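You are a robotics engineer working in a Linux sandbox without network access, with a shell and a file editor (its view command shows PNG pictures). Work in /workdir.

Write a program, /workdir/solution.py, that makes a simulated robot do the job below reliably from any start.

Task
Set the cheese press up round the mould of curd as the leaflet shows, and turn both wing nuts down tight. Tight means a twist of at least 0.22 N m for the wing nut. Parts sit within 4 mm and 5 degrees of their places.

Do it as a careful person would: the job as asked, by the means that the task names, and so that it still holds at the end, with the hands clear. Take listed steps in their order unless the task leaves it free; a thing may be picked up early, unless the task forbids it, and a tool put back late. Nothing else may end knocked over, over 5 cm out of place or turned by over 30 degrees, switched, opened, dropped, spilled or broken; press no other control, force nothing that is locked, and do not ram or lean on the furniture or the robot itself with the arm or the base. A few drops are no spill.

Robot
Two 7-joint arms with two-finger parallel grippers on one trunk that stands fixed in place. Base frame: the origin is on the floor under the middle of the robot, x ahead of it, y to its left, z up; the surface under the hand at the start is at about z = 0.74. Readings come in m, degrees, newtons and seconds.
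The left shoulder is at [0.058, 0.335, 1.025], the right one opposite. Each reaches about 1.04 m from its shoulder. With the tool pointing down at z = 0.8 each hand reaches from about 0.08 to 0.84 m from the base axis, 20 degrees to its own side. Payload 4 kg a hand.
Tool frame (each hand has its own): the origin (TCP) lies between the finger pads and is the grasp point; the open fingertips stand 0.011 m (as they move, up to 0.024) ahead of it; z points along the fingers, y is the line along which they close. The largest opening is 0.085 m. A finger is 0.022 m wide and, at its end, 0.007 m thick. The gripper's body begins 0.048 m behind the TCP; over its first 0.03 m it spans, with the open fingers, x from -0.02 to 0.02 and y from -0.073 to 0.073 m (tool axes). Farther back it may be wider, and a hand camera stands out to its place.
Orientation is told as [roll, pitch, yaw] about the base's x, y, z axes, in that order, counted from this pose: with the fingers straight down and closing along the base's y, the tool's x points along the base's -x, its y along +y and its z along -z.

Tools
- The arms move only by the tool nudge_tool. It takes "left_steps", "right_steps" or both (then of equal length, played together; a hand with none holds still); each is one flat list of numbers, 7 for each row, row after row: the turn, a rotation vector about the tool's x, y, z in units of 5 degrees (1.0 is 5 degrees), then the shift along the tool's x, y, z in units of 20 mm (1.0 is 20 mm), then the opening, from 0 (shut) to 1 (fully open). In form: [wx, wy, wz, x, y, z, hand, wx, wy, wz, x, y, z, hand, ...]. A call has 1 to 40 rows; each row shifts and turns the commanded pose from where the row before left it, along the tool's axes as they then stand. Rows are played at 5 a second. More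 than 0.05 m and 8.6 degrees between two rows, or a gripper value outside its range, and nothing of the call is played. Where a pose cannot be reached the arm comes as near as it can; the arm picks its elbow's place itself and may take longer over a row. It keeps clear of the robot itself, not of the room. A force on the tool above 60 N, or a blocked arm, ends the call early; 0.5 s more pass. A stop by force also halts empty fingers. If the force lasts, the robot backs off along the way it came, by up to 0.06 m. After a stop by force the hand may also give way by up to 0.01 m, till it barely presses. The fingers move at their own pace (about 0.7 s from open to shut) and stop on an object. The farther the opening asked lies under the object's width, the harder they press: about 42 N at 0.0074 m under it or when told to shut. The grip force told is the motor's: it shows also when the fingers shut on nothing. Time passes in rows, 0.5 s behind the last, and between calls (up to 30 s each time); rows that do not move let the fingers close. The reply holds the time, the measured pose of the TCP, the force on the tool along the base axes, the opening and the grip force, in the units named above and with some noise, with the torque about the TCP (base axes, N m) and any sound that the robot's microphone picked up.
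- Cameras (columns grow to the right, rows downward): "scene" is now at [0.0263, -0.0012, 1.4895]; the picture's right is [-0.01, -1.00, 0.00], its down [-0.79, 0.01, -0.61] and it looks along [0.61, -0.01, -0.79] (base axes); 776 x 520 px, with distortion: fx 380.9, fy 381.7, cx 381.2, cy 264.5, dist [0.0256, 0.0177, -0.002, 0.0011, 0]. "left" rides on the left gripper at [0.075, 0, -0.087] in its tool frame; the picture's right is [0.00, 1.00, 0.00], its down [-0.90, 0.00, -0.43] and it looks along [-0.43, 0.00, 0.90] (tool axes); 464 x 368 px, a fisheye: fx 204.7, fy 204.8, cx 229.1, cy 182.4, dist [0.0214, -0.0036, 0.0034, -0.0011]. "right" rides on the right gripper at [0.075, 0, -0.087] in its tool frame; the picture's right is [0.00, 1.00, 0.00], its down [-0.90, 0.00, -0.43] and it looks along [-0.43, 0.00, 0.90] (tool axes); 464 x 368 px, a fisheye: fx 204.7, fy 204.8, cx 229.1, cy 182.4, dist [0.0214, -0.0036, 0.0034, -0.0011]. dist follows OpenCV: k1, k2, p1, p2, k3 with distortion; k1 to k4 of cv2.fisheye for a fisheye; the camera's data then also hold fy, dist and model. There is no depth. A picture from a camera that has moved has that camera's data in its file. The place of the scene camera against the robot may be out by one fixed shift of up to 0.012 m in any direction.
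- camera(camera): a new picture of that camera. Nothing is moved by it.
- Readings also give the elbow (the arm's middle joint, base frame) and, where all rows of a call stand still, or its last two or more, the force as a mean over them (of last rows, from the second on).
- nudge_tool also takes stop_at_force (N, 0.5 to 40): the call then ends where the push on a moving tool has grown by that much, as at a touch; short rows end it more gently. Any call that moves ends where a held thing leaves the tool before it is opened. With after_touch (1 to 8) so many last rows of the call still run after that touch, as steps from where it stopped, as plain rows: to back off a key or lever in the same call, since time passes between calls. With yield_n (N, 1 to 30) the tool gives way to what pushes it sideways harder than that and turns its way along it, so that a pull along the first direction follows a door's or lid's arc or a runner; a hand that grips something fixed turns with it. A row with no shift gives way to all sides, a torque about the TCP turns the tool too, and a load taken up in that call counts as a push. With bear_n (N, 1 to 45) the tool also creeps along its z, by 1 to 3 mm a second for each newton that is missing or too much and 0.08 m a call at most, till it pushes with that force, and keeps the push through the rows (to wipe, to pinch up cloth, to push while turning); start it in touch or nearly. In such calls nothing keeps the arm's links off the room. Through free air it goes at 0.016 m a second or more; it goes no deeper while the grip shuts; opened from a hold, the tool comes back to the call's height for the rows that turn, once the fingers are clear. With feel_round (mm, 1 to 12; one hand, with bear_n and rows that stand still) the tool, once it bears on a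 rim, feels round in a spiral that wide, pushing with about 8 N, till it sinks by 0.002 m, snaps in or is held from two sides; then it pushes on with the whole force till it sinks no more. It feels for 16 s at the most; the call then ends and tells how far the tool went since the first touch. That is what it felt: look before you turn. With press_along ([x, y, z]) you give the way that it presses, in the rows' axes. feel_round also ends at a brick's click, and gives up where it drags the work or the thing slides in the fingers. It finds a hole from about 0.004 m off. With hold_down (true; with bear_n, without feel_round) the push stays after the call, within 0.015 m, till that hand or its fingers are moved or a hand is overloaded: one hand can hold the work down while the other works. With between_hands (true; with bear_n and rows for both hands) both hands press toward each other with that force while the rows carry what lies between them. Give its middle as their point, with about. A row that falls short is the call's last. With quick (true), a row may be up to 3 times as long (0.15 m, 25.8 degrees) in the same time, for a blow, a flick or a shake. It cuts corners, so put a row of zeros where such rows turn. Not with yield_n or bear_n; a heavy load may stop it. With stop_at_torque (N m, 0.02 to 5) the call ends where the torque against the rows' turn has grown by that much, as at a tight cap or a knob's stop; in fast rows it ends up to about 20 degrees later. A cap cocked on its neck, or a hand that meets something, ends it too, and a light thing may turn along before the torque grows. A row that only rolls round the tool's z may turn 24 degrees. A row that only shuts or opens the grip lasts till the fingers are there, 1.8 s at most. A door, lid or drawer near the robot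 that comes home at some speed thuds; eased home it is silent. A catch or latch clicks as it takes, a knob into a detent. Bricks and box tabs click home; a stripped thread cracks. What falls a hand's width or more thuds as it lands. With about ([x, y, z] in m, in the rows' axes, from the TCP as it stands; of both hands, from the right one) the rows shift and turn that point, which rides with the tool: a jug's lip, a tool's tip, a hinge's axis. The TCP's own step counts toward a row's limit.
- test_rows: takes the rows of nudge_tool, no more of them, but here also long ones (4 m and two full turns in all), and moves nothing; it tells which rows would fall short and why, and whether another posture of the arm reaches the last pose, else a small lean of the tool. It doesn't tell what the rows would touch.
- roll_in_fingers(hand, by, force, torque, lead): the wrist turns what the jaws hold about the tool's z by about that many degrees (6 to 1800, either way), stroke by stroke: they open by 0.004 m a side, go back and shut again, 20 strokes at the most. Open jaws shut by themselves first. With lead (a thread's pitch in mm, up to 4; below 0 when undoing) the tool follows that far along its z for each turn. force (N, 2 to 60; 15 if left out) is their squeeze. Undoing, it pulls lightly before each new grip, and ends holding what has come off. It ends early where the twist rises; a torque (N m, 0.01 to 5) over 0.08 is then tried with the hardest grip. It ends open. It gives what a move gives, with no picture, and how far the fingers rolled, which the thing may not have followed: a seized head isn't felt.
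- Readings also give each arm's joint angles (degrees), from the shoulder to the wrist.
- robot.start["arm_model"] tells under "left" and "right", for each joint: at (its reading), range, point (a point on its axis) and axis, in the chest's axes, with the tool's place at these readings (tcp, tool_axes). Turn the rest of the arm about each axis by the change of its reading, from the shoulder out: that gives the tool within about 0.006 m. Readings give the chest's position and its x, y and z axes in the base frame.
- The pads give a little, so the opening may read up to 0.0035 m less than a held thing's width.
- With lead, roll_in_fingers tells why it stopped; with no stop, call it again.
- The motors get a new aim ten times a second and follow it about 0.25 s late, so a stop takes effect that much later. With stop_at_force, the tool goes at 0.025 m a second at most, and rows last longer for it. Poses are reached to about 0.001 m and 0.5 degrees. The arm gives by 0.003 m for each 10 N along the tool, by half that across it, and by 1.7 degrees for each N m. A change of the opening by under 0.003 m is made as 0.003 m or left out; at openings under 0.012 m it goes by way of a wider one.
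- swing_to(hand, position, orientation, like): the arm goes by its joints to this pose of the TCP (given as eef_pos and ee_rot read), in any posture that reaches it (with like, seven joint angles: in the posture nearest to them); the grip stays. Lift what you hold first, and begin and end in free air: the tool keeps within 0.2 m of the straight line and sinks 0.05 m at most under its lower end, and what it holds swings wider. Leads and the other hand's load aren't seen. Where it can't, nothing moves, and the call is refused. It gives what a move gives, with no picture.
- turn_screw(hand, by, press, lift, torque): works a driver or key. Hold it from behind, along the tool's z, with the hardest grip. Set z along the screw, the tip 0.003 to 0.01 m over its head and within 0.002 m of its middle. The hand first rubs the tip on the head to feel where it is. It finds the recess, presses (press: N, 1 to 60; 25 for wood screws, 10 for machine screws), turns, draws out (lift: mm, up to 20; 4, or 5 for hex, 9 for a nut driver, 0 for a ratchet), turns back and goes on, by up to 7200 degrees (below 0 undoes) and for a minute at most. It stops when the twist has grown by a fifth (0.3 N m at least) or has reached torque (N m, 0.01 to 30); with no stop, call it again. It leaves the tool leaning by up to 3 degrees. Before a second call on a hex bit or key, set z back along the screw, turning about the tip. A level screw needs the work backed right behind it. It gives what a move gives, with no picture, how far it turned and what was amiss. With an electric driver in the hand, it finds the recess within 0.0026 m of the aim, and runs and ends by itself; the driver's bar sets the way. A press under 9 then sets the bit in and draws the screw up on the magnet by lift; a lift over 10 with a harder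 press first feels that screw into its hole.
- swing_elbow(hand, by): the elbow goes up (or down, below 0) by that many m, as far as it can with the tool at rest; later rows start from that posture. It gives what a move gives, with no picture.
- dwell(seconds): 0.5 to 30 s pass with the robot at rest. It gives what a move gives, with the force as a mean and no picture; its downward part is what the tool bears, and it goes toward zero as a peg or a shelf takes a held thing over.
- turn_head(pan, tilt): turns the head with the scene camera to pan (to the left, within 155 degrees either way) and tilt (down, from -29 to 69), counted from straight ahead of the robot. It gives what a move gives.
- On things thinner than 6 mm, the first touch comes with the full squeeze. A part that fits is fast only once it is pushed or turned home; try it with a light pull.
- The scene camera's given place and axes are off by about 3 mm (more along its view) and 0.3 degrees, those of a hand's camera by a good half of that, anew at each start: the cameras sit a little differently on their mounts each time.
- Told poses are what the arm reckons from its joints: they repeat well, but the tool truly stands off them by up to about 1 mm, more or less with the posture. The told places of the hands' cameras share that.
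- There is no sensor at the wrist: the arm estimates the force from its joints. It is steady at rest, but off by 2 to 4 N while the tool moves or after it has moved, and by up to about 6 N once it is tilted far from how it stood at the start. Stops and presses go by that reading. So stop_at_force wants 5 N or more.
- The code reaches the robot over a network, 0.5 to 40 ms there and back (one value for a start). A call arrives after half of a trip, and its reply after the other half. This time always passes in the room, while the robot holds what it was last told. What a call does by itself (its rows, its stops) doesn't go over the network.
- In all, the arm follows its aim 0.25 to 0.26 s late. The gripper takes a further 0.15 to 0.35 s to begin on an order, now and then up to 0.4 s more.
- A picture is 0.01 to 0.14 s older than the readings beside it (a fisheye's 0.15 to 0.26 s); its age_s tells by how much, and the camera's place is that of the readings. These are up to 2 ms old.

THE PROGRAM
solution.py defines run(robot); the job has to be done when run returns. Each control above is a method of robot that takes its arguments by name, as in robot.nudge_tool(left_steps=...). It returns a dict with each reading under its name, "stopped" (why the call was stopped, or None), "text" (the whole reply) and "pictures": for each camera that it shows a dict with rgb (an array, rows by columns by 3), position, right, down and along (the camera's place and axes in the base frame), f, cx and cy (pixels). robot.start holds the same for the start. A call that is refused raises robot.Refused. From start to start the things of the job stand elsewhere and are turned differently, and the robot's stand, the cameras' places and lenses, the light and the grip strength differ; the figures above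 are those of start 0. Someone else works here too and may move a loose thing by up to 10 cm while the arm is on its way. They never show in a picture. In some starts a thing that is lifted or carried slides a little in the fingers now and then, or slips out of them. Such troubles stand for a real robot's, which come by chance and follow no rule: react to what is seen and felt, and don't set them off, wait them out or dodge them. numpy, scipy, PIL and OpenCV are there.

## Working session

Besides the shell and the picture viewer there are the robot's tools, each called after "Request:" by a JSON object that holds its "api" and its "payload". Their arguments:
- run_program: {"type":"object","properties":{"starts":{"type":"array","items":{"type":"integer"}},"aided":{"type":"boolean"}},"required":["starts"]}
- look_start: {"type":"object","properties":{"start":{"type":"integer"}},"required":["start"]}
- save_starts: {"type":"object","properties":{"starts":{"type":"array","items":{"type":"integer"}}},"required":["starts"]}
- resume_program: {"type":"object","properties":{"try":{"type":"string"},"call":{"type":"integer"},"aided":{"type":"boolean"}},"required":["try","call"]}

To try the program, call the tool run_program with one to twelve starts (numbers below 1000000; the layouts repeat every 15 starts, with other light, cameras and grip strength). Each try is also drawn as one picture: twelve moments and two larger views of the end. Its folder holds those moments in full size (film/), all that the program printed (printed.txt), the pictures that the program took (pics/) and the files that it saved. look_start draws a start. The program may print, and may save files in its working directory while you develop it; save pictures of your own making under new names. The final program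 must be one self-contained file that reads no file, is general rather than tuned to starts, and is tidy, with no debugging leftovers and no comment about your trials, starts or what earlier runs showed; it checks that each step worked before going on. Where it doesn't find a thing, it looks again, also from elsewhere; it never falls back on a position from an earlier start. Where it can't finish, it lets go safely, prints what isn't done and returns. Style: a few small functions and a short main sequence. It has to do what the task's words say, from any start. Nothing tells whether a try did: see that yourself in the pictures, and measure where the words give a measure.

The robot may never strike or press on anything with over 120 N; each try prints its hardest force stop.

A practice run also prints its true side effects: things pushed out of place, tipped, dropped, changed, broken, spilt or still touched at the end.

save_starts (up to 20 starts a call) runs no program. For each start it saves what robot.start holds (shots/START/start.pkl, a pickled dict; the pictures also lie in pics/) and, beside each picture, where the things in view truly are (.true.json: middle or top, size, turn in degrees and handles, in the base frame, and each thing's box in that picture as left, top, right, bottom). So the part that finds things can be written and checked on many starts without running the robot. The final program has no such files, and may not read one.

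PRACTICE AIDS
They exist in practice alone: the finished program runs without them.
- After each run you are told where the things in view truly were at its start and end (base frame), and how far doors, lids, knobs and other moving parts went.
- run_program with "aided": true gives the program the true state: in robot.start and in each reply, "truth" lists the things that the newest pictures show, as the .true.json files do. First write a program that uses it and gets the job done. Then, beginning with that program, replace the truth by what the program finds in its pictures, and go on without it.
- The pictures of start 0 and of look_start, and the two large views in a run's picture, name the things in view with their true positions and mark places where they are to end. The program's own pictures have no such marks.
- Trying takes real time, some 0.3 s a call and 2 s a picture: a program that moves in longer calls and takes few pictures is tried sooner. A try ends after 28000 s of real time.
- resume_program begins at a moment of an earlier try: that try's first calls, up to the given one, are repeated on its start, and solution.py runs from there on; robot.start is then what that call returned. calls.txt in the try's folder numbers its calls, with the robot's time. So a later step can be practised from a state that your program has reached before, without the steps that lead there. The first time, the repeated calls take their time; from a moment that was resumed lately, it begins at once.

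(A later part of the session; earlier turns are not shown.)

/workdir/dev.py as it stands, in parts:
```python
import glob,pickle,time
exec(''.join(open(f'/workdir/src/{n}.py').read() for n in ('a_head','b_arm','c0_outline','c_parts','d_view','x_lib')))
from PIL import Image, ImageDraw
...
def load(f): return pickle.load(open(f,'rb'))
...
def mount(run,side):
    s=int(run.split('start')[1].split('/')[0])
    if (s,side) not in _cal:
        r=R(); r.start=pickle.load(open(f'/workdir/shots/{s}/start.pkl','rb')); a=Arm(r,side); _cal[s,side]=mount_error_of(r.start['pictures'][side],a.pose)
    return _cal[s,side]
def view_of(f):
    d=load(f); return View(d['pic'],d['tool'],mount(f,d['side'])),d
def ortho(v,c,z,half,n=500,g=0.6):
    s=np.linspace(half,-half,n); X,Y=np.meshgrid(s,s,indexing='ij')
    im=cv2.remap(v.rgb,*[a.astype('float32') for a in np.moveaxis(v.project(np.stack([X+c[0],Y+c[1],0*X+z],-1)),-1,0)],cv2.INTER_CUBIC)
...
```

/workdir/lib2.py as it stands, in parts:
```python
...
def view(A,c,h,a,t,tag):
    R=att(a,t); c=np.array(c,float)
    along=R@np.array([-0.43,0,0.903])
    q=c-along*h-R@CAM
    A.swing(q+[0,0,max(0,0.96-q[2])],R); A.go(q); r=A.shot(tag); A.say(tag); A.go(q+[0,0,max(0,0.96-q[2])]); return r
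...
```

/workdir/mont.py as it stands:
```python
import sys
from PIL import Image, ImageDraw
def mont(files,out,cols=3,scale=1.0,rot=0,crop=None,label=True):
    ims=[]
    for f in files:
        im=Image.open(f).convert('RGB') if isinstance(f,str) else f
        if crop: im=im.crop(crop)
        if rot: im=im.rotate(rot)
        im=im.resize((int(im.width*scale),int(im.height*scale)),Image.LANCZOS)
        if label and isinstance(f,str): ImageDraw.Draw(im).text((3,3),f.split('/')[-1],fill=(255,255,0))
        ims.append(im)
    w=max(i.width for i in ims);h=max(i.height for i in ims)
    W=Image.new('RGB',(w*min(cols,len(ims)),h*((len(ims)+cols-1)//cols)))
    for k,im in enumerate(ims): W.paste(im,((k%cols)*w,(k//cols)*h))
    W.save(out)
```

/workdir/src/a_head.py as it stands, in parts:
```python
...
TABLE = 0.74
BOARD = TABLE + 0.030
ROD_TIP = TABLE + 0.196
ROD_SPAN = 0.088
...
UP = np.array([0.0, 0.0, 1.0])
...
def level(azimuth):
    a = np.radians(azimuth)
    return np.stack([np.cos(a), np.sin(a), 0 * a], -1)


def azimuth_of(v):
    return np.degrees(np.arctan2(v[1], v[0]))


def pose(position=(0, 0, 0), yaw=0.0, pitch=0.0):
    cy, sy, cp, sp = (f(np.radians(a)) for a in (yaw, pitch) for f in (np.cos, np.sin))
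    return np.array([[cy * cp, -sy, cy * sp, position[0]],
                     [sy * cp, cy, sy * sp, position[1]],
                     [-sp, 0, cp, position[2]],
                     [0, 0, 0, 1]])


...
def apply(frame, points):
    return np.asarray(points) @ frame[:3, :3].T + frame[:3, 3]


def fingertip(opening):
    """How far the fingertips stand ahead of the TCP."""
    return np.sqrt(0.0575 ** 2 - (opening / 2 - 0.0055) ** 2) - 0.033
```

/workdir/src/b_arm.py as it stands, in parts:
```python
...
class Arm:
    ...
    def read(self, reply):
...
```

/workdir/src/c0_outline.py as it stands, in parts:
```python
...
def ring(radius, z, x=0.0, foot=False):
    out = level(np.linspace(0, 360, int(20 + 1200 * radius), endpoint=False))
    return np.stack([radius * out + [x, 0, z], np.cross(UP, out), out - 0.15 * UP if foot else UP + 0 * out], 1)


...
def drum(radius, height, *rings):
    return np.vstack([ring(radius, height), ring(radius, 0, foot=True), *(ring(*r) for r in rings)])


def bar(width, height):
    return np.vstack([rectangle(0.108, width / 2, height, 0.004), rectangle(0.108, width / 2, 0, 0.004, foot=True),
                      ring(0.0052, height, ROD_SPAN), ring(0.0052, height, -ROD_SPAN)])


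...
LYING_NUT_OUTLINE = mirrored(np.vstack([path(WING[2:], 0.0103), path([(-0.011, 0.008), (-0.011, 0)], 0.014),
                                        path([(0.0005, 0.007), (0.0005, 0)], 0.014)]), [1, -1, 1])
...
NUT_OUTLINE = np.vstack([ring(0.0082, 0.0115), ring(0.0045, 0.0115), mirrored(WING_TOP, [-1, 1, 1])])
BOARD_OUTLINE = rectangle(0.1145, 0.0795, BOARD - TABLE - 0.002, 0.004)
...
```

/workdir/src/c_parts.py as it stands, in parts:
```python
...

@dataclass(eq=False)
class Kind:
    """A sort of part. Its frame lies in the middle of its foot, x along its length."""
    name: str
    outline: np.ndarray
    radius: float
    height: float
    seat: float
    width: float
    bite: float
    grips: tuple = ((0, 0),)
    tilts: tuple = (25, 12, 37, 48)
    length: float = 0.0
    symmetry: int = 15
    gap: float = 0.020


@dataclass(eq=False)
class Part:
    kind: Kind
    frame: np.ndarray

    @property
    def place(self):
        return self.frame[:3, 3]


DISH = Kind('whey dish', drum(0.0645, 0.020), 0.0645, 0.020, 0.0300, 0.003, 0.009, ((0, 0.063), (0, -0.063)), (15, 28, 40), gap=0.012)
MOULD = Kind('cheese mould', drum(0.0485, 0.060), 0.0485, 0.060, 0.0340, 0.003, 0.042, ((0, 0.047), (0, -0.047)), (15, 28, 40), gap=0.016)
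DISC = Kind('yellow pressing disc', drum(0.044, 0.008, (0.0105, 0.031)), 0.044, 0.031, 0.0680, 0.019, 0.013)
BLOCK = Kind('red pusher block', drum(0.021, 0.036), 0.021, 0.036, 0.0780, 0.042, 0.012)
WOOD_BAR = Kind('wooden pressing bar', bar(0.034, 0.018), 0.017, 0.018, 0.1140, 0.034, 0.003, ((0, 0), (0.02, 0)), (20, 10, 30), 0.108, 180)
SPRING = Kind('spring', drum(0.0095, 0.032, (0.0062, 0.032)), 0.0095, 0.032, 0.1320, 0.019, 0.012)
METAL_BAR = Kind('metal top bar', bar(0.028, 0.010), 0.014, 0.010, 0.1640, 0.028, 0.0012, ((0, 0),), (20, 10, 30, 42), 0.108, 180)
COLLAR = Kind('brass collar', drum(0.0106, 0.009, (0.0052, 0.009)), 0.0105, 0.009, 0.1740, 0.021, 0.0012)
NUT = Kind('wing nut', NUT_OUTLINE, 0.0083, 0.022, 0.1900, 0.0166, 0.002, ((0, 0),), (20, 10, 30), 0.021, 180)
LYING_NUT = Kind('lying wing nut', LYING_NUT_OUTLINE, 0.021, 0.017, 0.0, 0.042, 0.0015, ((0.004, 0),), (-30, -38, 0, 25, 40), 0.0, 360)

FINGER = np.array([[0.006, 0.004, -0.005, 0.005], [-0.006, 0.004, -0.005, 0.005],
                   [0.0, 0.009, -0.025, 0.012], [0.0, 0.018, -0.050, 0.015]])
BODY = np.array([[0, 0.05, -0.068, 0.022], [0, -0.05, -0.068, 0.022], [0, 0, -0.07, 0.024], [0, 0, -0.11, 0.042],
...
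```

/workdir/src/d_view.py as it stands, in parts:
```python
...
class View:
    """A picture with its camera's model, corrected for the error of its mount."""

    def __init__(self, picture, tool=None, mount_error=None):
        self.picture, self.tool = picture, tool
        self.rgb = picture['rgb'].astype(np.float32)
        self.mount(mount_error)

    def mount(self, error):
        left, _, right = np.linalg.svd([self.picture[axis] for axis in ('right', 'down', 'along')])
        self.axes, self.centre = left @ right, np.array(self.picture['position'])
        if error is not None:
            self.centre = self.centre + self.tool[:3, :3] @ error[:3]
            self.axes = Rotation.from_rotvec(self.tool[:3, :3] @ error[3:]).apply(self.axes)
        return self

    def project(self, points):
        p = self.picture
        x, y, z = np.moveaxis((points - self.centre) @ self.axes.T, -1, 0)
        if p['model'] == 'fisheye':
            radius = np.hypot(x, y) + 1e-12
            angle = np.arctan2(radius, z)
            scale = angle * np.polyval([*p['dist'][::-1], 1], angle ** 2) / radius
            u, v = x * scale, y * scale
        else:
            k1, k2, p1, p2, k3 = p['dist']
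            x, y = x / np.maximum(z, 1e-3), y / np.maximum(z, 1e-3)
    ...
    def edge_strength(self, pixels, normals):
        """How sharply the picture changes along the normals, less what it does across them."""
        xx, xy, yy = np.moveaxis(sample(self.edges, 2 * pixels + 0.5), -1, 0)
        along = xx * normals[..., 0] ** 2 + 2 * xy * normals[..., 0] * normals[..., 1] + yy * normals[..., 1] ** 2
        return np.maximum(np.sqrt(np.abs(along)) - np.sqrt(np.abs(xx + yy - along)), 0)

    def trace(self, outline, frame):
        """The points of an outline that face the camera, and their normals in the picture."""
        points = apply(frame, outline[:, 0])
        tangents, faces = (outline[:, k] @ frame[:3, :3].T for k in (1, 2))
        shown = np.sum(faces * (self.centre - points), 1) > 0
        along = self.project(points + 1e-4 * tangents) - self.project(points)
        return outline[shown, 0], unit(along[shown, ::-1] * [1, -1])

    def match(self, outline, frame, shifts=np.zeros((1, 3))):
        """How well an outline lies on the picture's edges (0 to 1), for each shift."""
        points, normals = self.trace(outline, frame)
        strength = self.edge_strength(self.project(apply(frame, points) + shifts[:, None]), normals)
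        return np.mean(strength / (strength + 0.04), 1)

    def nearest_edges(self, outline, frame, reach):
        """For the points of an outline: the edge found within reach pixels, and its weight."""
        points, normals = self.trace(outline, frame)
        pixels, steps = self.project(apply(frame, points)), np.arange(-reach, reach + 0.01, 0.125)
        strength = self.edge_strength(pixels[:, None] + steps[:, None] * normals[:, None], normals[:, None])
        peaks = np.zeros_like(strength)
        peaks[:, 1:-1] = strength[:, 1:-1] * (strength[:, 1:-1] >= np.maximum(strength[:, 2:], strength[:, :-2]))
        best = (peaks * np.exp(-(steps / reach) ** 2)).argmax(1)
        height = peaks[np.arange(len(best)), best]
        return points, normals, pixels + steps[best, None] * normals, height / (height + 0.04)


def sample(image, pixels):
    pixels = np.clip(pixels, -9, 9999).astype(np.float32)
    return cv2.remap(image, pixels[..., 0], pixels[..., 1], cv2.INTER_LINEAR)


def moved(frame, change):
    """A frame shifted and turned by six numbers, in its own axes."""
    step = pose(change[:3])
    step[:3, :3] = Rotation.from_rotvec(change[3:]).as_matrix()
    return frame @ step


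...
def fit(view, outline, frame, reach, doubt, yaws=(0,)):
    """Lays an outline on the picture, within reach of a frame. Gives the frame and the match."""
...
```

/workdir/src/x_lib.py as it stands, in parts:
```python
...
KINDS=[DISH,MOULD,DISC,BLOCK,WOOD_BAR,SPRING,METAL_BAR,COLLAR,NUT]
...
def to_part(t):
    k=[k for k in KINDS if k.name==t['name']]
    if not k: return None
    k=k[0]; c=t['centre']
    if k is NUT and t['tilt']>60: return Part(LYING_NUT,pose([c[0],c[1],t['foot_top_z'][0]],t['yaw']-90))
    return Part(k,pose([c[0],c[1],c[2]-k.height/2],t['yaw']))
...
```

View /workdir/pics/a.png

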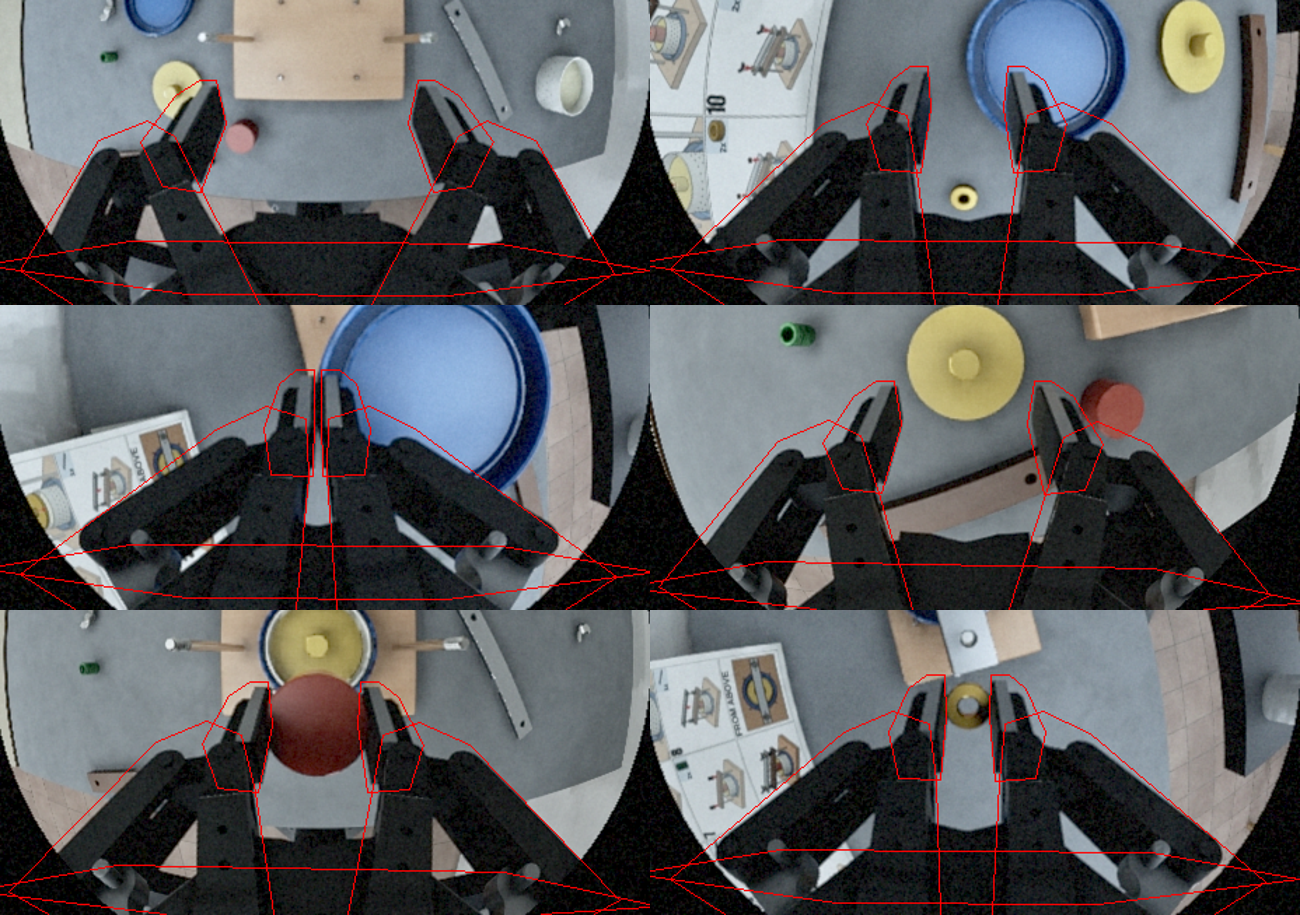

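```bash
cd /workdir; python3 - <<'E'
s=open('src/d_view.py').read()
s=s.replace('''    def __init__(self, picture, tool=None, mount_error=None):
        self.picture, self.tool = picture, tool
        self.rgb = picture['rgb'].astype(np.float32)
        self.mount(mount_error)
''','''    def __init__(self, picture, tool=None, mount_error=None):
        self.picture, self.tool = picture, tool
        self.rgb = picture['rgb'].astype(np.float32)
        self.clear = np.ones(self.rgb.shape[:2], np.float32)
        self.mount(mount_error)

    def hide(self, points):
        """Leaves out the part of the picture that a convex thing covers."""
        hull = cv2.convexHull(np.round(self.project(points)).astype(np.int32))
        cv2.fillConvexPoly(self.clear, hull, 0.0)
        cv2.polylines(self.clear, [hull], True, 0.0, 2)

    def hide_hand(self, opening):
        y, z = opening / 2, fingertip(opening)
        pad = [(y + 0.001, z), (y + 0.008, z), (y + 0.014, z - 0.012), (y + 0.016, z - 0.04), (y + 0.001, z - 0.04)]
        link = [(y + 0.002, z - 0.038), (y + 0.016, z - 0.032), (y + 0.03, z - 0.045), (0.07, -0.085), (0.006, -0.085)]
        body = [(0.0, -0.05), (0.04, -0.05), (0.06, -0.1), (0.0, -0.1)]
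        for side in (1, -1):
            for half, corners in ((0.011, pad), (0.015, link), (0.018, body)):
                self.hide(apply(self.tool, [(x, side * y, z) for x in (-half, half) for y, z in corners]))
        rows, columns = np.indices(self.clear.shape)
        self.clear[np.hypot(columns - self.picture['cx'], rows - self.picture['cy']) > 1.07 * self.picture['f']] = 0
''')
s=s.replace('''        return np.maximum(np.sqrt(np.abs(along)) - np.sqrt(np.abs(xx + yy - along)), 0)
''','''        return np.maximum(np.sqrt(np.abs(along)) - np.sqrt(np.abs(xx + yy - along)), 0) * sample(self.clear, pixels)
''')
s=s.replace('''        strength = self.edge_strength(self.project(apply(frame, points) + shifts[:, None]), normals)
        return np.mean(strength / (strength + 0.04), 1)
''','''        pixels = self.project(apply(frame, points) + shifts[:, None])
        strength = self.edge_strength(pixels, normals)
        seen = np.maximum(sample(self.clear, pixels).sum(1), 0.4 * len(points))
        return np.sum(strength / (strength + 0.04), 1) / seen
''')
open('src/d_view.py','w').write(s)

s=open('src/c_parts.py').read()
a=s.index('@dataclass(eq=False)\nclass Kind'); b=s.index('FINGER = ')
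s=s[:a]+'''@dataclass(eq=False)
class Kind:
    """A sort of part. Its frame lies in the middle of its foot, x along its length."""
    name: str
    outline: np.ndarray
    radius: float
    height: float
    tint: tuple = None          # log red/green, log green/blue and log brightness, against the table; None is steel
    count: int = 1
    length: float = 0.0         # half the length of a part that is not round
    symmetry: int = 15          # a turn by so many degrees changes nothing
    seat: float = 0.0           # the height of its foot in the finished press
    entry: float = ROD_TIP      # the height at which its foot would strike something if it came down amiss
    width: float = 0.0          # what the fingers close on
    bite: float = 0.0012        # the height of the fingertips over its foot
    gap: float = 0.020          # how much wider the fingers open
    grips: tuple = ((0, 0),)
    tilts: tuple = (25, 12, 37, 48)


@dataclass(eq=False)
class Part:
    kind: Kind
    frame: np.ndarray
    score: float = 1.0

    @property
    def place(self):
        return self.frame[:3, 3]


BASE = Kind('press base', BOARD_OUTLINE, 0.080, 0.030, (0.26, 0.30, 0.45), length=0.115, symmetry=180)
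DISH = Kind('whey dish', drum(0.062, 0.020, (0.0597, 0.020)), 0.062, 0.020, (-0.48, -0.45, 0.0),
            seat=BOARD, entry=BOARD + 0.012, width=0.003, bite=0.009, gap=0.013,
            grips=((0, 0.0607), (0, -0.0607)), tilts=(15, 28, 40))
MOULD = Kind('cheese mould', drum(0.0483, 0.060, (0.0452, 0.060)), 0.0483, 0.060, (0.07, 0.15, 0.6),
             seat=BOARD + 0.004, entry=BOARD + 0.020, width=0.003, bite=0.042, gap=0.016,
             grips=((0, 0.0467), (0, -0.0467)), tilts=(15, 28, 40))
DISC = Kind('pressing disc', drum(0.0441, 0.008, (0.010, 0.031)), 0.044, 0.031, (0.17, 0.68, 0.5),
            seat=BOARD + 0.038, entry=BOARD + 0.064, width=0.020, bite=0.013)
BLOCK = Kind('pusher block', drum(0.0205, 0.036), 0.021, 0.036, (0.9, 0.23, -0.35),
             seat=BOARD + 0.048, entry=BOARD + 0.069, width=0.041, bite=0.012)
WOOD_BAR = Kind('wooden bar', bar(0.034, 0.018), 0.017, 0.018, (0.34, 0.22, -0.25), length=0.108, symmetry=180,
                seat=BOARD + 0.084, width=0.034, bite=0.003, tilts=(20, 10, 30))
SPRING = Kind('spring', drum(0.0092, 0.032, (0.006, 0.032)), 0.0095, 0.032, (-0.38, 0.33, -0.45), count=2,
              seat=BOARD + 0.102, width=0.019, bite=0.012)
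METAL_BAR = Kind('metal bar', bar(0.028, 0.010), 0.014, 0.010, length=0.108, symmetry=180,
                 seat=BOARD + 0.134, width=0.028, tilts=(20, 10, 30, 42))
COLLAR = Kind('brass collar', drum(0.0106, 0.009, (0.0049, 0.009)), 0.0105, 0.009, (0.23, 0.55, 0.0), count=2,
              seat=BOARD + 0.144, width=0.021)
NUT = Kind('wing nut', NUT_OUTLINE, 0.0083, 0.022, count=2, length=0.021, symmetry=180,
           seat=BOARD + 0.160, width=0.0166, bite=0.002, tilts=(20, 10, 30))
LYING_NUT = Kind('wing nut', LYING_NUT_OUTLINE, 0.021, 0.017, symmetry=360,
                 width=0.042, bite=0.0015, grips=((0.004, 0),), tilts=(-30, -38, 0, 25, 40))
ORDER = [DISH, MOULD, DISC, BLOCK, WOOD_BAR, SPRING, METAL_BAR, COLLAR, NUT]

'''+s[b:]
open('src/c_parts.py','w').write(s)
E
cat > src/e_find.py <<'E'


# ---------------------------------------------------------------- finding things

CELL = 0.002
CELLS = np.mgrid[0.2:1.2:CELL, -0.75:0.75:CELL, 0:1].reshape(3, 500, 750).transpose(1, 2, 0)


def likeness(tint, nominal):
    spread = 0.05 + 0.33 * np.hypot(*nominal[:2])
    off = np.sum(((tint - nominal) / [spread, spread, 0.3 + spread * 1.5]) ** 2, -1)
    return 1 / (1 + off ** 2)


def blurred(image, metres):
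    return cv2.GaussianBlur(image.astype(np.float32), (0, 0), metres / CELL)


class Chart:
    """What a view shows of the table, laid out flat as colours against the table's own."""

    def __init__(self, view, table):
        self.view = view
        near = np.linalg.norm(CELLS[..., :2] - view.centre[:2], axis=-1) < 1.5 * (view.centre[2] - TABLE)
        window = ndimage.find_objects(near.astype(int))[0]
        self.cells = CELLS[window]
        self.seen = sample(view.clear, view.project(self.cells + UP * TABLE)) * near[window] > 0.9
        self.table_colour = np.median(self.colours(0)[self.seen & table[window]], 0)
        tint = blurred(self.tint(0.005), 0.002)
        self.bare = (np.hypot(tint[..., 0], tint[..., 1]) < 0.1) & (tint[..., 2] < 0.45) & (tint[..., 2] > -1) & self.seen
        self.contrast = blurred(np.hypot(*np.gradient(tint[..., 2])) * ndimage.binary_erosion(self.seen), 0.005)

    def colours(self, height):
        return sample(self.view.rgb, self.view.project(self.cells + UP * (TABLE + height))) + 6

    def tint(self, height):
        r, g, b = np.moveaxis(np.log(self.colours(height) / self.table_colour), -1, 0)
        return np.dstack([r - g, g - b, (r + g + b) / 3])

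    def mean(self, image, shape):
        """The mean of what is seen under a shape, for each place of the shape."""
        total, seen = (cv2.filter2D(np.float32(v), -1, np.float32(shape / shape.sum()), borderType=cv2.BORDER_CONSTANT)
                       for v in (image * self.seen, self.seen))
        return total / np.maximum(seen, 0.6)

    def spots(self, kind):
        """The likeliest places for a kind: its colour within its shape, and bare table all round."""
        tint = self.tint(kind.height / 2)
        if kind.tint:
            alike, plain = likeness(tint, kind.tint), self.bare
        else:
            grey = np.linalg.norm(blurred(tint, 0.004)[..., :2] - 0.04, axis=-1) < 0.12
            alike, plain = grey * np.clip(self.contrast / 0.04 - 0.3, 0, 1), self.bare & (self.contrast < 0.04)
        long = kind.length > 0.05
        yaws = np.arange(0, 180, 4) if long else [0]
        radius = kind.radius if long or kind.tint else 0.016
        reach = int((max(kind.length, radius) + 0.06) / CELL)
        x, y = np.mgrid[-reach:reach + 1, -reach:reach + 1] * CELL
        scores = []
        for c, s, _ in level(np.array(yaws)):
            out = (np.maximum(abs(c * x + s * y) - kind.length, abs(c * y - s * x) - radius) if long
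                   else np.hypot(x, y) - radius)
            scores.append(self.mean(alike, out < 0) * self.mean(plain, abs(out - 0.014 - kind.height / 4) < 0.005))
        score, turn = np.max(scores, 0), np.argmax(scores, 0)
        peaks = np.argwhere((score == ndimage.maximum_filter(score, int(0.012 + 1.5 * radius / CELL) + 9)) & (score > 0.12))
        found = [Part(kind, pose(self.cells[i, j] + UP * TABLE, yaws[turn[i, j]]), score[i, j]) for i, j in peaks]
        return sorted(found, key=lambda part: -part.score)[:kind.count + 2]


def examine(view, spot):
    """Lays the outline on a spot; the score then tells of both colour and shape."""
    kind, reach = spot.kind, 0.012
    tries = {NUT: [(NUT, range(0, 180, 12)), (LYING_NUT, range(0, 360, 12))]}.get(
        kind, [(kind, (-3, -1.5, 0, 1.5, 3) if kind.length else (0,))])
    parts = []
    for kind, yaws in tries:
        frame, match = fit(view, kind.outline, spot.frame, reach, [0.003, 0.003, 0, 0, 0, 0.1 * (len(yaws) > 1)], yaws)
        parts.append(Part(kind, frame, match * np.sqrt(spot.score)))
    return max(parts, key=lambda part: part.score)
E
sed -i "s/'d_view','x_lib'/'d_view','e_find','x_lib'/" dev.py
python3 - <<'E'
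s=open('/workdir/src/x_lib.py').read()
s=s.replace("k=[k for k in KINDS if k.name==t['name']]","k=[k for k in KINDS if TN[k]==t['name']]")
s=s.replace("N=[0]\n","N=[0]\nTN=dict(zip(KINDS+[LYING_NUT,BASE],['whey dish','cheese mould','yellow pressing disc','red pusher block','wooden pressing bar','spring','metal top bar','brass collar','wing nut','wing nut','cheese press base']))\n")
s=s[:s.index('LAST=[')]
open('/workdir/src/x_lib.py','w').write(s)
s=open('/workdir/dev.py').read()
s=s.replace("d=load(f); return View(d['pic'],d['tool'],mount(f,d['side'])),d","""d=load(f)
    if d['pic']['model']!='fisheye': return View(d['pic']),d
    v=View(d['pic'],d['tool'],d['mount'] if 'mount' in d else mount(f,d['side'])); v.hide_hand(d['w']); return v,d""")
open('/workdir/dev.py','w').write(s)
E
cat > t10.py <<'E'
exec(open('dev.py').read())
import sys
from collections import defaultdict
table=(abs(CELLS[...,0]-0.62)<0.2)&(abs(CELLS[...,1])<0.45)
GOOD,BAD,MISS=defaultdict(list),defaultdict(list),defaultdict(list)
for s in range(int(sys.argv[1]),int(sys.argv[2])):
    fs=sorted(glob.glob(f'runs/015_start{s}/v*.pkl')); T=sum([load(f)['truth'] for f in fs],[])
    P=[]
    for t in T:
        p=Part(BASE,pose([*t['centre'][:2],TABLE],t['yaw'])) if t['name']=='cheese press base' else to_part(t)
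        if p and not any(np.linalg.norm(p.place-q.place)<0.005 for q in P): P.append(p)
    for f in fs:
        t0=time.time(); v,d=view_of(f); ch=Chart(v,table); cam=f[-9:-4]
        for kind in [BASE]+ORDER:
            S=ch.spots(kind); Q=[p for p in P if p.kind.name==kind.name]; hit=[]
            for sp in S:
                e=examine(v,sp); q=min(Q,key=lambda q:np.linalg.norm(q.place-e.place)); dd=np.linalg.norm((q.place-e.place)[:2])
                dy=abs((azimuth_of(e.frame[:,0])-azimuth_of(q.frame[:,0])+q.kind.symmetry/2)%q.kind.symmetry-q.kind.symmetry/2) if q.kind.symmetry>15 else 0
                if dd<0.025: GOOD[kind.name,cam].append((e.score,sp.score,dd*1000,dy if e.kind is q.kind else 999)); hit.append(q)
                else: BAD[kind.name,cam].append((round(e.score,2),s,tuple(e.place[:2].round(2))))
            for q in Q:
                if q not in hit and np.linalg.norm(q.place[:2]-v.centre[:2])<1.2*(v.centre[2]-TABLE): MISS[kind.name,cam].append((s,f[-12],tuple(q.place[:2].round(2))))
print('time',time.time()-t0)
for k in sorted(GOOD):
    X=np.array(GOOD[k]); print(k,len(X),'score',np.percentile(X[:,0],[0,20,50]).round(2),'col',np.percentile(X[:,1],[0,50]).round(2),'err',np.percentile(X[:,2],[50,100]).round(0),'yaw',np.percentile(X[:,3],[50,80,100]).round(0),'\n      bad',sorted(BAD[k])[::-1][:3],'miss',MISS[k][:5])
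E
time python3 t10.py 15 27 | sed 's/np.float..(\([-0-9.]*\))/\1/g'
```

```text
time 7.368679046630859
('brass collar', '_over') 44 score [0.18 0.4  0.47] col [0.35 0.64] err [2. 8.] yaw [0. 0. 0.] 
      bad [(0.19, 21, (0.39, 0.21)), (0.19, 19, (0.55, 0.32)), (0.19, 19, (0.5, 0.31))] miss [(17, '0', (0.44, 0.35))]
('brass collar', 'scene') 24 score [0.39 0.43 0.46] col [0.53 0.66] err [ 7. 15.] yaw [0. 0. 0.] 
      bad [(0.16, 18, (0.54, -0.11)), (0.14, 24, (0.53, 0.41)), (0.14, 18, (0.54, 0.1))] miss []
('cheese mould', '_over') 19 score [0.15 0.22 0.45] col [0.48 0.68] err [ 5. 23.] yaw [0. 0. 0.] 
      bad [(0.28, 26, (0.92, -0.52)), (0.28, 17, (0.97, -0.57)), (0.27, 22, (0.92, -0.64))] miss [(21, '0', (0.49, -0.27)), (23, '0', (0.75, -0.2))]
('cheese mould', 'scene') 7 score [0.13 0.21 0.24] col [0.57 0.73] err [14. 23.] yaw [0. 0. 0.] 
      bad [(0.3, 24, (1.04, -0.42)), (0.3, 21, (0.9, -0.59)), (0.29, 25, (0.98, -0.58))] miss [(15, '0', (0.75, -0.22)), (18, '0', (0.69, -0.28)), (19, '0', (0.81, -0.14)), (22, '0', (0.78, -0.28)), (24, '0', (0.87, -0.1))]
('metal bar', '_over') 9 score [0.38 0.43 0.5 ] col [0.57 0.66] err [ 3. 12.] yaw [0. 2. 5.] 
      bad [(0.4, 20, (0.51, 0.22)), (0.34, 21, (0.31, -0.2)), (0.29, 16, (0.62, -0.22))] miss [(16, '0', (0.58, -0.25)), (17, '0', (0.44, -0.12)), (18, '0', (0.44, -0.28)), (19, '0', (0.56, -0.29)), (19, '0', (0.56, -0.29))]
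('metal bar', 'scene') 12 score [0.22 0.28 0.34] col [0.54 0.69] err [ 8. 22.] yaw [3. 3. 5.] 
      bad [(0.32, 16, (0.62, -0.22)), (0.25, 25, (1.08, -0.24)), (0.25, 21, (1.0, -0.48))] miss []
('press base', '_over') 24 score [0.63 0.72 0.75] col [0.86 0.92] err [2. 3.] yaw [0. 0. 0.] 
      bad [(0.24, 23, (0.3, 0.12)), (0.23, 18, (0.36, 0.23)), (0.21, 21, (0.83, 0.16))] miss []
('press base', 'scene') 12 score [0.52 0.62 0.68] col [0.88 0.9 ] err [ 8. 13.] yaw [0. 0. 0.] 
      bad [(0.17, 20, (1.06, 0.04)), (0.16, 23, (0.87, 0.62)), (0.15, 24, (1.02, 0.3))] miss []
('pressing disc', '_over') 24 score [0.41 0.54 0.59] col [0.53 0.8 ] err [2. 5.] yaw [0. 0. 0.] 
      bad [(0.1, 23, (0.52, -0.03)), (0.09, 23, (0.61, -0.03)), (0.09, 22, (0.61, -0.03))] miss []
('pressing disc', 'scene') 12 score [0.57 0.58 0.6 ] col [0.72 0.86] err [ 7. 16.] yaw [0. 0. 0.] 
      bad [(0.08, 22, (0.53, -0.03)), (0.08, 21, (0.49, 0.02))] miss []
('pusher block', '_over') 23 score [0.31 0.42 0.54] col [0.16 0.83] err [2. 4.] yaw [0. 0. 0.] 
      bad [(0.15, 19, (0.48, -0.04)), (0.12, 21, (0.39, -0.04))] miss [(26, '0', (0.43, -0.07))]
('pusher block', 'scene') 12 score [0.21 0.5  0.55] col [0.69 0.86] err [11. 17.] yaw [0. 0. 0.] 
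      bad [(0.12, 24, (0.45, 0.3)), (0.11, 25, (0.6, 0.25)), (0.11, 23, (0.35, 0.2))] miss []
('spring', '_over') 54 score [0.09 0.24 0.32] col [0.2  0.43] err [ 3. 24.] yaw [0. 0. 0.] 
      bad [] miss [(18, '0', (0.41, 0.0)), (18, '0', (0.41, 0.0))]
('spring', 'scene') 36 score [0.13 0.29 0.32] col [0.24 0.37] err [ 8. 19.] yaw [0. 0. 0.] 
      bad [(0.17, 20, (0.74, -0.29)), (0.16, 15, (0.77, 0.25)), (0.13, 15, (0.78, -0.46))] miss [(15, '0', (0.75, 0.24))]
('whey dish', '_over') 23 score [0.43 0.46 0.49] col [0.44 0.65] err [3. 9.] yaw [0. 0. 0.] 
      bad [] miss []
('whey dish', 'scene') 12 score [0.46 0.48 0.49] col [0.54 0.61] err [ 8. 14.] yaw [0. 0. 0.] 
      bad [] miss []
('wing nut', '_over') 62 score [0.37 0.5  0.57] col [0.83 1.  ] err [ 2. 21.] yaw [  1.   3. 161.] 
      bad [(0.6, 25, (0.48, -0.06)), (0.55, 15, (0.48, -0.02)), (0.51, 15, (0.59, -0.39))] miss [(20, '0', (0.84, 0.02)), (22, '0', (0.57, -0.36)), (24, '0', (0.47, 0.52)), (25, '0', (0.63, -0.23))]
('wing nut', 'scene') 27 score [0.48 0.51 0.55] col [0.91 0.98] err [10. 20.] yaw [2. 4. 5.] 
      bad [(0.45, 25, (0.42, -0.23)), (0.42, 15, (0.48, -0.2)), (0.41, 20, (0.52, -0.25))] miss [(16, '0', (0.64, -0.44)), (20, '0', (0.84, 0.02)), (24, '0', (0.73, -0.25))]
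('wooden bar', '_over') 22 score [0.3  0.38 0.5 ] col [0.24 0.62] err [2. 4.] yaw [0. 0. 1.] 
      bad [(0.48, 15, (0.43, 0.12)), (0.45, 17, (0.43, 0.06)), (0.42, 26, (0.36, 0.11))] miss [(19, '0', (0.46, 0.04))]
('wooden bar', 'scene') 12 score [0.57 0.59 0.62] col [0.77 0.88] err [ 7. 12.] yaw [0. 0. 1.] 
      bad [(0.21, 20, (0.66, -0.05)), (0.2, 15, (0.56, -0.02)), (0.19, 25, (0.55, -0.06))] miss []
real	5m26.832s
user	5m13.878s
sys	0m11.611s
```

```bash
cd /workdir; python3 - <<'E'
s=open('src/d_view.py').read()
a=s.index('    def match('); b=s.index('    def nearest_edges')
s=s[:a]+'''    def match(self, outline, frame, shifts=np.zeros((1, 3))):
        """How well an outline lies on the picture's edges (0 to 1), for each of some small shifts."""
        points, normals = self.trace(outline, frame)
        pixels = self.project(apply(frame, points) + 1e-4 * np.eye(4, 3)[:, None])
        pixels = np.float32(pixels[3] + np.tensordot(shifts, (pixels[:3] - pixels[3]) / 1e-4, 1))
        strength = self.edge_strength(pixels, np.float32(normals))
        seen = np.maximum(sample(self.clear, pixels).sum(1), 0.4 * len(points))
        return np.sum(strength / (strength + 0.04), 1) / seen

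    def shows(self, outline, frame):
        """The share of an outline that is in plain view."""
        return sample(self.clear, self.project(apply(frame, outline[None, :, 0]))).mean()

'''+s[b:]
s=s.replace('''        hull = cv2.convexHull(np.round(self.project(points)).astype(np.int32))
        cv2.fillConvexPoly(self.clear, hull, 0.0)
        cv2.polylines(self.clear, [hull], True, 0.0, 2)
''','''        blot(self.clear, self.project(points), 1)
''')
s=s.replace('''def moved(''','''def blot(image, points, margin):
    hull = cv2.convexHull(np.int32(np.round(points)))
    cv2.fillConvexPoly(image, hull, 0.0)
    cv2.polylines(image, [hull], True, 0.0, 2 * margin)


def moved(''')
open('src/d_view.py','w').write(s)
E
cat > src/e_find.py <<'E'


# ---------------------------------------------------------------- finding things

CELL = 0.0025
CELLS = np.stack(np.meshgrid(np.arange(0.2, 1.2, CELL), np.arange(-0.75, 0.75, CELL), [TABLE], indexing='ij'), -1)[:, :, 0]


def likeness(tint, nominal):
    spread = 0.05 + 0.33 * np.hypot(*nominal[:2])
    off = np.sum(((tint - nominal) / [spread, spread, 0.3 + spread * 1.5]) ** 2, -1)
    return 1 / (1 + off ** 2)


def blurred(image, metres):
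    return cv2.GaussianBlur(np.float32(image), (0, 0), metres / CELL)


def mean_under(shape, image):
    return cv2.filter2D(np.float32(image), -1, np.float32(shape / shape.sum()), borderType=cv2.BORDER_CONSTANT)


class Chart:
    """What a view shows of the table, laid out flat, in colours measured against the table's own."""

    def __init__(self, view, table):
        self.view = view
        near = np.linalg.norm(CELLS[..., :2] - view.centre[:2], axis=-1) < 1.5 * (view.centre[2] - TABLE)
        window = ndimage.find_objects(near.astype(int))[0]
        self.cells = CELLS[window]
        self.seen = np.float32(near[window] & (sample(view.clear, view.project(self.cells)) > 0.9))
        self.table_colour = np.median(self.colours(0)[(self.seen > 0) & table[window]], 0)
        self.flat = blurred(self.tint(0.005), 0.002)
        self.bare = (np.linalg.norm(self.flat[..., :2], axis=-1) < 0.1) & (abs(self.flat[..., 2] + 0.3) < 0.75)

    def colours(self, height):
        return sample(self.view.rgb, self.view.project(self.cells + UP * height)) + 6

    def tint(self, height):
        r, g, b = np.moveaxis(np.log(self.colours(height) / self.table_colour), -1, 0)
        return np.dstack([r - g, g - b, (r + g + b) / 3])

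    def claim(self, points):
        """Leaves out the part of the table that a known thing covers."""
        rays = points - self.view.centre
        ends = self.view.centre + rays * ((TABLE + 0.005 - self.view.centre[2]) / np.minimum(rays[:, 2:], -0.02))
        blot(self.seen, (ends - self.cells[0, 0])[:, 1::-1] / CELL, 3)

    def spots(self, kind):
        """The likeliest places for a kind: its colour within its shape, and bare table all round."""
        if kind.tint:
            alike, plain = likeness(self.tint(kind.height / 2), kind.tint), self.bare
        else:
            contrast = blurred(np.hypot(*np.gradient(self.flat[..., 2])) * self.seen, 0.005)
            grey = np.linalg.norm(blurred(self.flat, 0.004)[..., :2] - 0.04, axis=-1) < 0.12
            alike, plain = grey * np.clip(contrast / 0.05 - 0.3, 0, 1), self.bare & (contrast < 0.05)
        alike, plain = alike * self.seen, np.where(self.seen, plain, 0.7)
        long = kind.length > 0.05
        radius, margin = kind.radius if long or kind.tint else 0.016, 0.012 + 0.5 * kind.height
        reach = int((np.hypot(kind.length, radius) + margin) / CELL) + 4
        x, y = np.mgrid[-reach:reach + 1, -reach:reach + 1] * CELL
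        yaws, scores = np.arange(0, 180, 6 if long else 180), []
        for c, s, _ in level(yaws):
            out = (np.maximum(abs(c * x + s * y) - kind.length, abs(c * y - s * x) - radius) if long
                   else np.hypot(x, y) - radius)
            scores.append(mean_under(out < 0, alike) * mean_under(abs(out - margin) < 0.005, plain))
        score, turn = np.max(scores, 0), np.argmax(scores, 0)
        smooth = blurred(score, kind.height / 4)
        peaks = np.argwhere((smooth == ndimage.maximum_filter(smooth, 21)) & (score > 0.15))
        found = [Part(kind, pose(self.cells[i, j], yaws[turn[i, j]]), score[i, j]) for i, j in peaks]
        return sorted(found, key=lambda part: -part.score)[:2]

    def examine(self, spot):
        """Lays the outline on a spot; the score then tells of both colour and shape."""
        tries = [(spot.kind, np.arange(-5, 6, 1.25) if spot.kind.length else [0])]
        if spot.kind is NUT:
            tries = [(NUT, range(0, 180, 12)), (LYING_NUT, range(0, 360, 12))]
        parts = []
        for kind, yaws in tries:
            doubt = [0.003, 0.003, 0, 0, 0, 0.1 * (len(yaws) > 1)]
            frame, match = fit(self.view, kind.outline, spot.frame, 0.009 + kind.height / 5, doubt, yaws)
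            parts.append(Part(kind, frame, match * np.sqrt(spot.score)))
        return max(parts, key=lambda part: part.score)


def find(charts, kind):
    """The best sighting of a kind, or None."""
    parts = [chart.examine(spot) for chart in charts for spot in chart.spots(kind)]
    return max((part for part in parts if part.score > THRESHOLD), key=lambda part: part.score, default=None)


THRESHOLD = 0.25
E
cat > t10.py <<'E'
exec(open('dev.py').read())
import sys
from collections import defaultdict
THRESHOLD=0.0
table=(abs(CELLS[...,0]-0.62)<0.2)&(abs(CELLS[...,1])<0.45)
GOOD,BAD,MISS=defaultdict(list),defaultdict(list),defaultdict(list)
def hull(p): return apply(p.frame,p.kind.outline[:,0])
for s in range(int(sys.argv[1]),int(sys.argv[2])):
    fs=sorted(glob.glob(f'runs/015_start{s}/v*.pkl')); T=sum([load(f)['truth'] for f in fs],[])
    P=[]
    for t in T:
        p=Part(BASE,pose([*t['centre'][:2],TABLE],t['yaw'])) if t['name']=='cheese press base' else to_part(t)
        if p and not any(np.linalg.norm(p.place-q.place)<0.005 for q in P): P.append(p)
    t0=time.time()
    C=[Chart(view_of(f)[0],table) for f in fs]
    rough=find(C[:1],BASE); base=find(C[1:],BASE); C[0].view.centre+=base.place-rough.place; C[0]=Chart(C[0].view,table)
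    for c in C:
        c.claim(np.vstack([hull(base),hull(base)*[1,1,0]+UP*TABLE]))
        for x in (-1,1): c.claim(apply(base.frame,np.vstack([ring(0.004,z,x*ROD_SPAN)[:,0] for z in (0.03,ROD_TIP-TABLE)])))
    for kind in ORDER:
        Q=[p for p in P if p.kind.name==kind.name]
        for k in range(kind.count):
            e=find(C,kind)
            if not e: MISS[kind.name].append(s); continue
            q=min(Q,key=lambda q:np.linalg.norm(q.place-e.place)); dd=np.linalg.norm((q.place-e.place)[:2])
            dy=abs((azimuth_of(e.frame[:,0])-azimuth_of(q.frame[:,0])+q.kind.symmetry/2)%q.kind.symmetry-q.kind.symmetry/2) if q.kind.symmetry>15 else 0
            if dd<0.025: GOOD[kind.name].append((e.score,dd*1000,dy if e.kind is q.kind else 999))
            else: MISS[kind.name].append((s,round(e.score,2),tuple(e.place[:2].round(2))))
            for c in C: c.claim(hull(e))
    t1=time.time()-t0
    for kind in ORDER:
        e=find(C,kind)
        if e: BAD[kind.name].append((round(e.score,2),s,tuple(e.place[:2].round(2))))
print('time',t1)
for k in sorted(GOOD):
    X=np.array(GOOD[k]); print(k,len(X),'score',np.percentile(X[:,0],[0,20,50]).round(2),'err',np.percentile(X[:,1],[50,100]).round(0),'yaw',np.percentile(X[:,2],[50,80,100]).round(0),'bad',sorted(BAD[k])[::-1][:3],'miss',MISS[k][:5])
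E
export OMP_NUM_THREADS=1; (python3 t10.py 15 21 > o1.txt 2>&1 & python3 t10.py 21 27 > o2.txt 2>&1; wait); cat o1.txt o2.txt | sed 's/np.float..(\([-0-9.]*\))/\1/g'
```

```text
time 10.188910722732544
brass collar 12 score [0.45 0.51 0.57] err [2. 7.] yaw [0. 0. 0.] bad [(0.18, 20, (0.98, 0.01)), (0.16, 17, (0.93, 0.04)), (0.16, 16, (0.93, 0.05))] miss []
cheese mould 6 score [0.58 0.58 0.62] err [3. 4.] yaw [0. 0. 0.] bad [(0.3, 19, (0.98, -0.58)), (0.29, 18, (0.97, -0.52)), (0.26, 17, (0.98, -0.6))] miss []
metal bar 6 score [0.3  0.61 0.63] err [ 2. 12.] yaw [0. 0. 6.] bad [(0.28, 16, (0.87, 0.11)), (0.27, 19, (0.85, 0.05)), (0.27, 17, (0.87, 0.09))] miss []
pressing disc 6 score [0.57 0.59 0.6 ] err [2. 7.] yaw [0. 0. 0.] bad [] miss []
pusher block 6 score [0.57 0.59 0.59] err [2. 6.] yaw [0. 0. 0.] bad [] miss []
spring 12 score [0.26 0.34 0.35] err [2. 8.] yaw [0. 0. 0.] bad [(0.27, 15, (0.77, -0.43)), (0.13, 16, (0.81, -0.23))] miss []
whey dish 6 score [0.5  0.53 0.53] err [4. 8.] yaw [0. 0. 0.] bad [] miss []
wing nut 12 score [0.53 0.57 0.63] err [3. 5.] yaw [1. 3. 4.] bad [(0.43, 19, (0.72, 0.28)), (0.38, 17, (0.45, -0.03)), (0.33, 20, (0.57, -0.59))] miss []
wooden bar 6 score [0.56 0.61 0.62] err [2. 5.] yaw [0. 0. 1.] bad [(0.19, 19, (0.86, 0.06)), (0.19, 18, (0.85, 0.17)), (0.19, 16, (0.88, 0.11))] miss []
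time 10.177785634994507
brass collar 12 score [0.46 0.46 0.51] err [2. 4.] yaw [0. 0. 0.] bad [(0.18, 26, (0.8, 0.31)), (0.18, 21, (0.83, 0.11)), (0.17, 25, (0.9, 0.11))] miss []
cheese mould 6 score [0.58 0.59 0.61] err [2. 5.] yaw [0. 0. 0.] bad [(0.31, 21, (0.89, -0.59)), (0.28, 25, (0.98, -0.58)), (0.28, 24, (1.03, -0.42))] miss []
metal bar 6 score [0.32 0.51 0.64] err [2. 3.] yaw [0. 0. 6.] bad [(0.36, 24, (1.01, 0.21)), (0.28, 23, (0.77, 0.09)), (0.27, 26, (0.83, 0.2))] miss []
pressing disc 6 score [0.59 0.61 0.62] err [1. 3.] yaw [0. 0. 0.] bad [] miss []
pusher block 6 score [0.58 0.59 0.59] err [3. 7.] yaw [0. 0. 0.] bad [] miss []
spring 12 score [0.29 0.32 0.35] err [3. 8.] yaw [0. 0. 0.] bad [(0.14, 21, (0.6, -0.28))] miss []
whey dish 6 score [0.5  0.52 0.54] err [4. 7.] yaw [0. 0. 0.] bad [] miss []
wing nut 12 score [0.48 0.57 0.62] err [2. 9.] yaw [2. 2. 4.] bad [(0.49, 26, (0.47, 0.32)), (0.44, 25, (0.51, 0.26)), (0.42, 23, (0.81, -0.41))] miss []
wooden bar 6 score [0.57 0.58 0.61] err [2. 4.] yaw [0. 0. 1.] bad [(0.22, 23, (0.29, -0.39)), (0.21, 21, (0.78, 0.16)), (0.2, 25, (0.88, 0.15))] miss []
```

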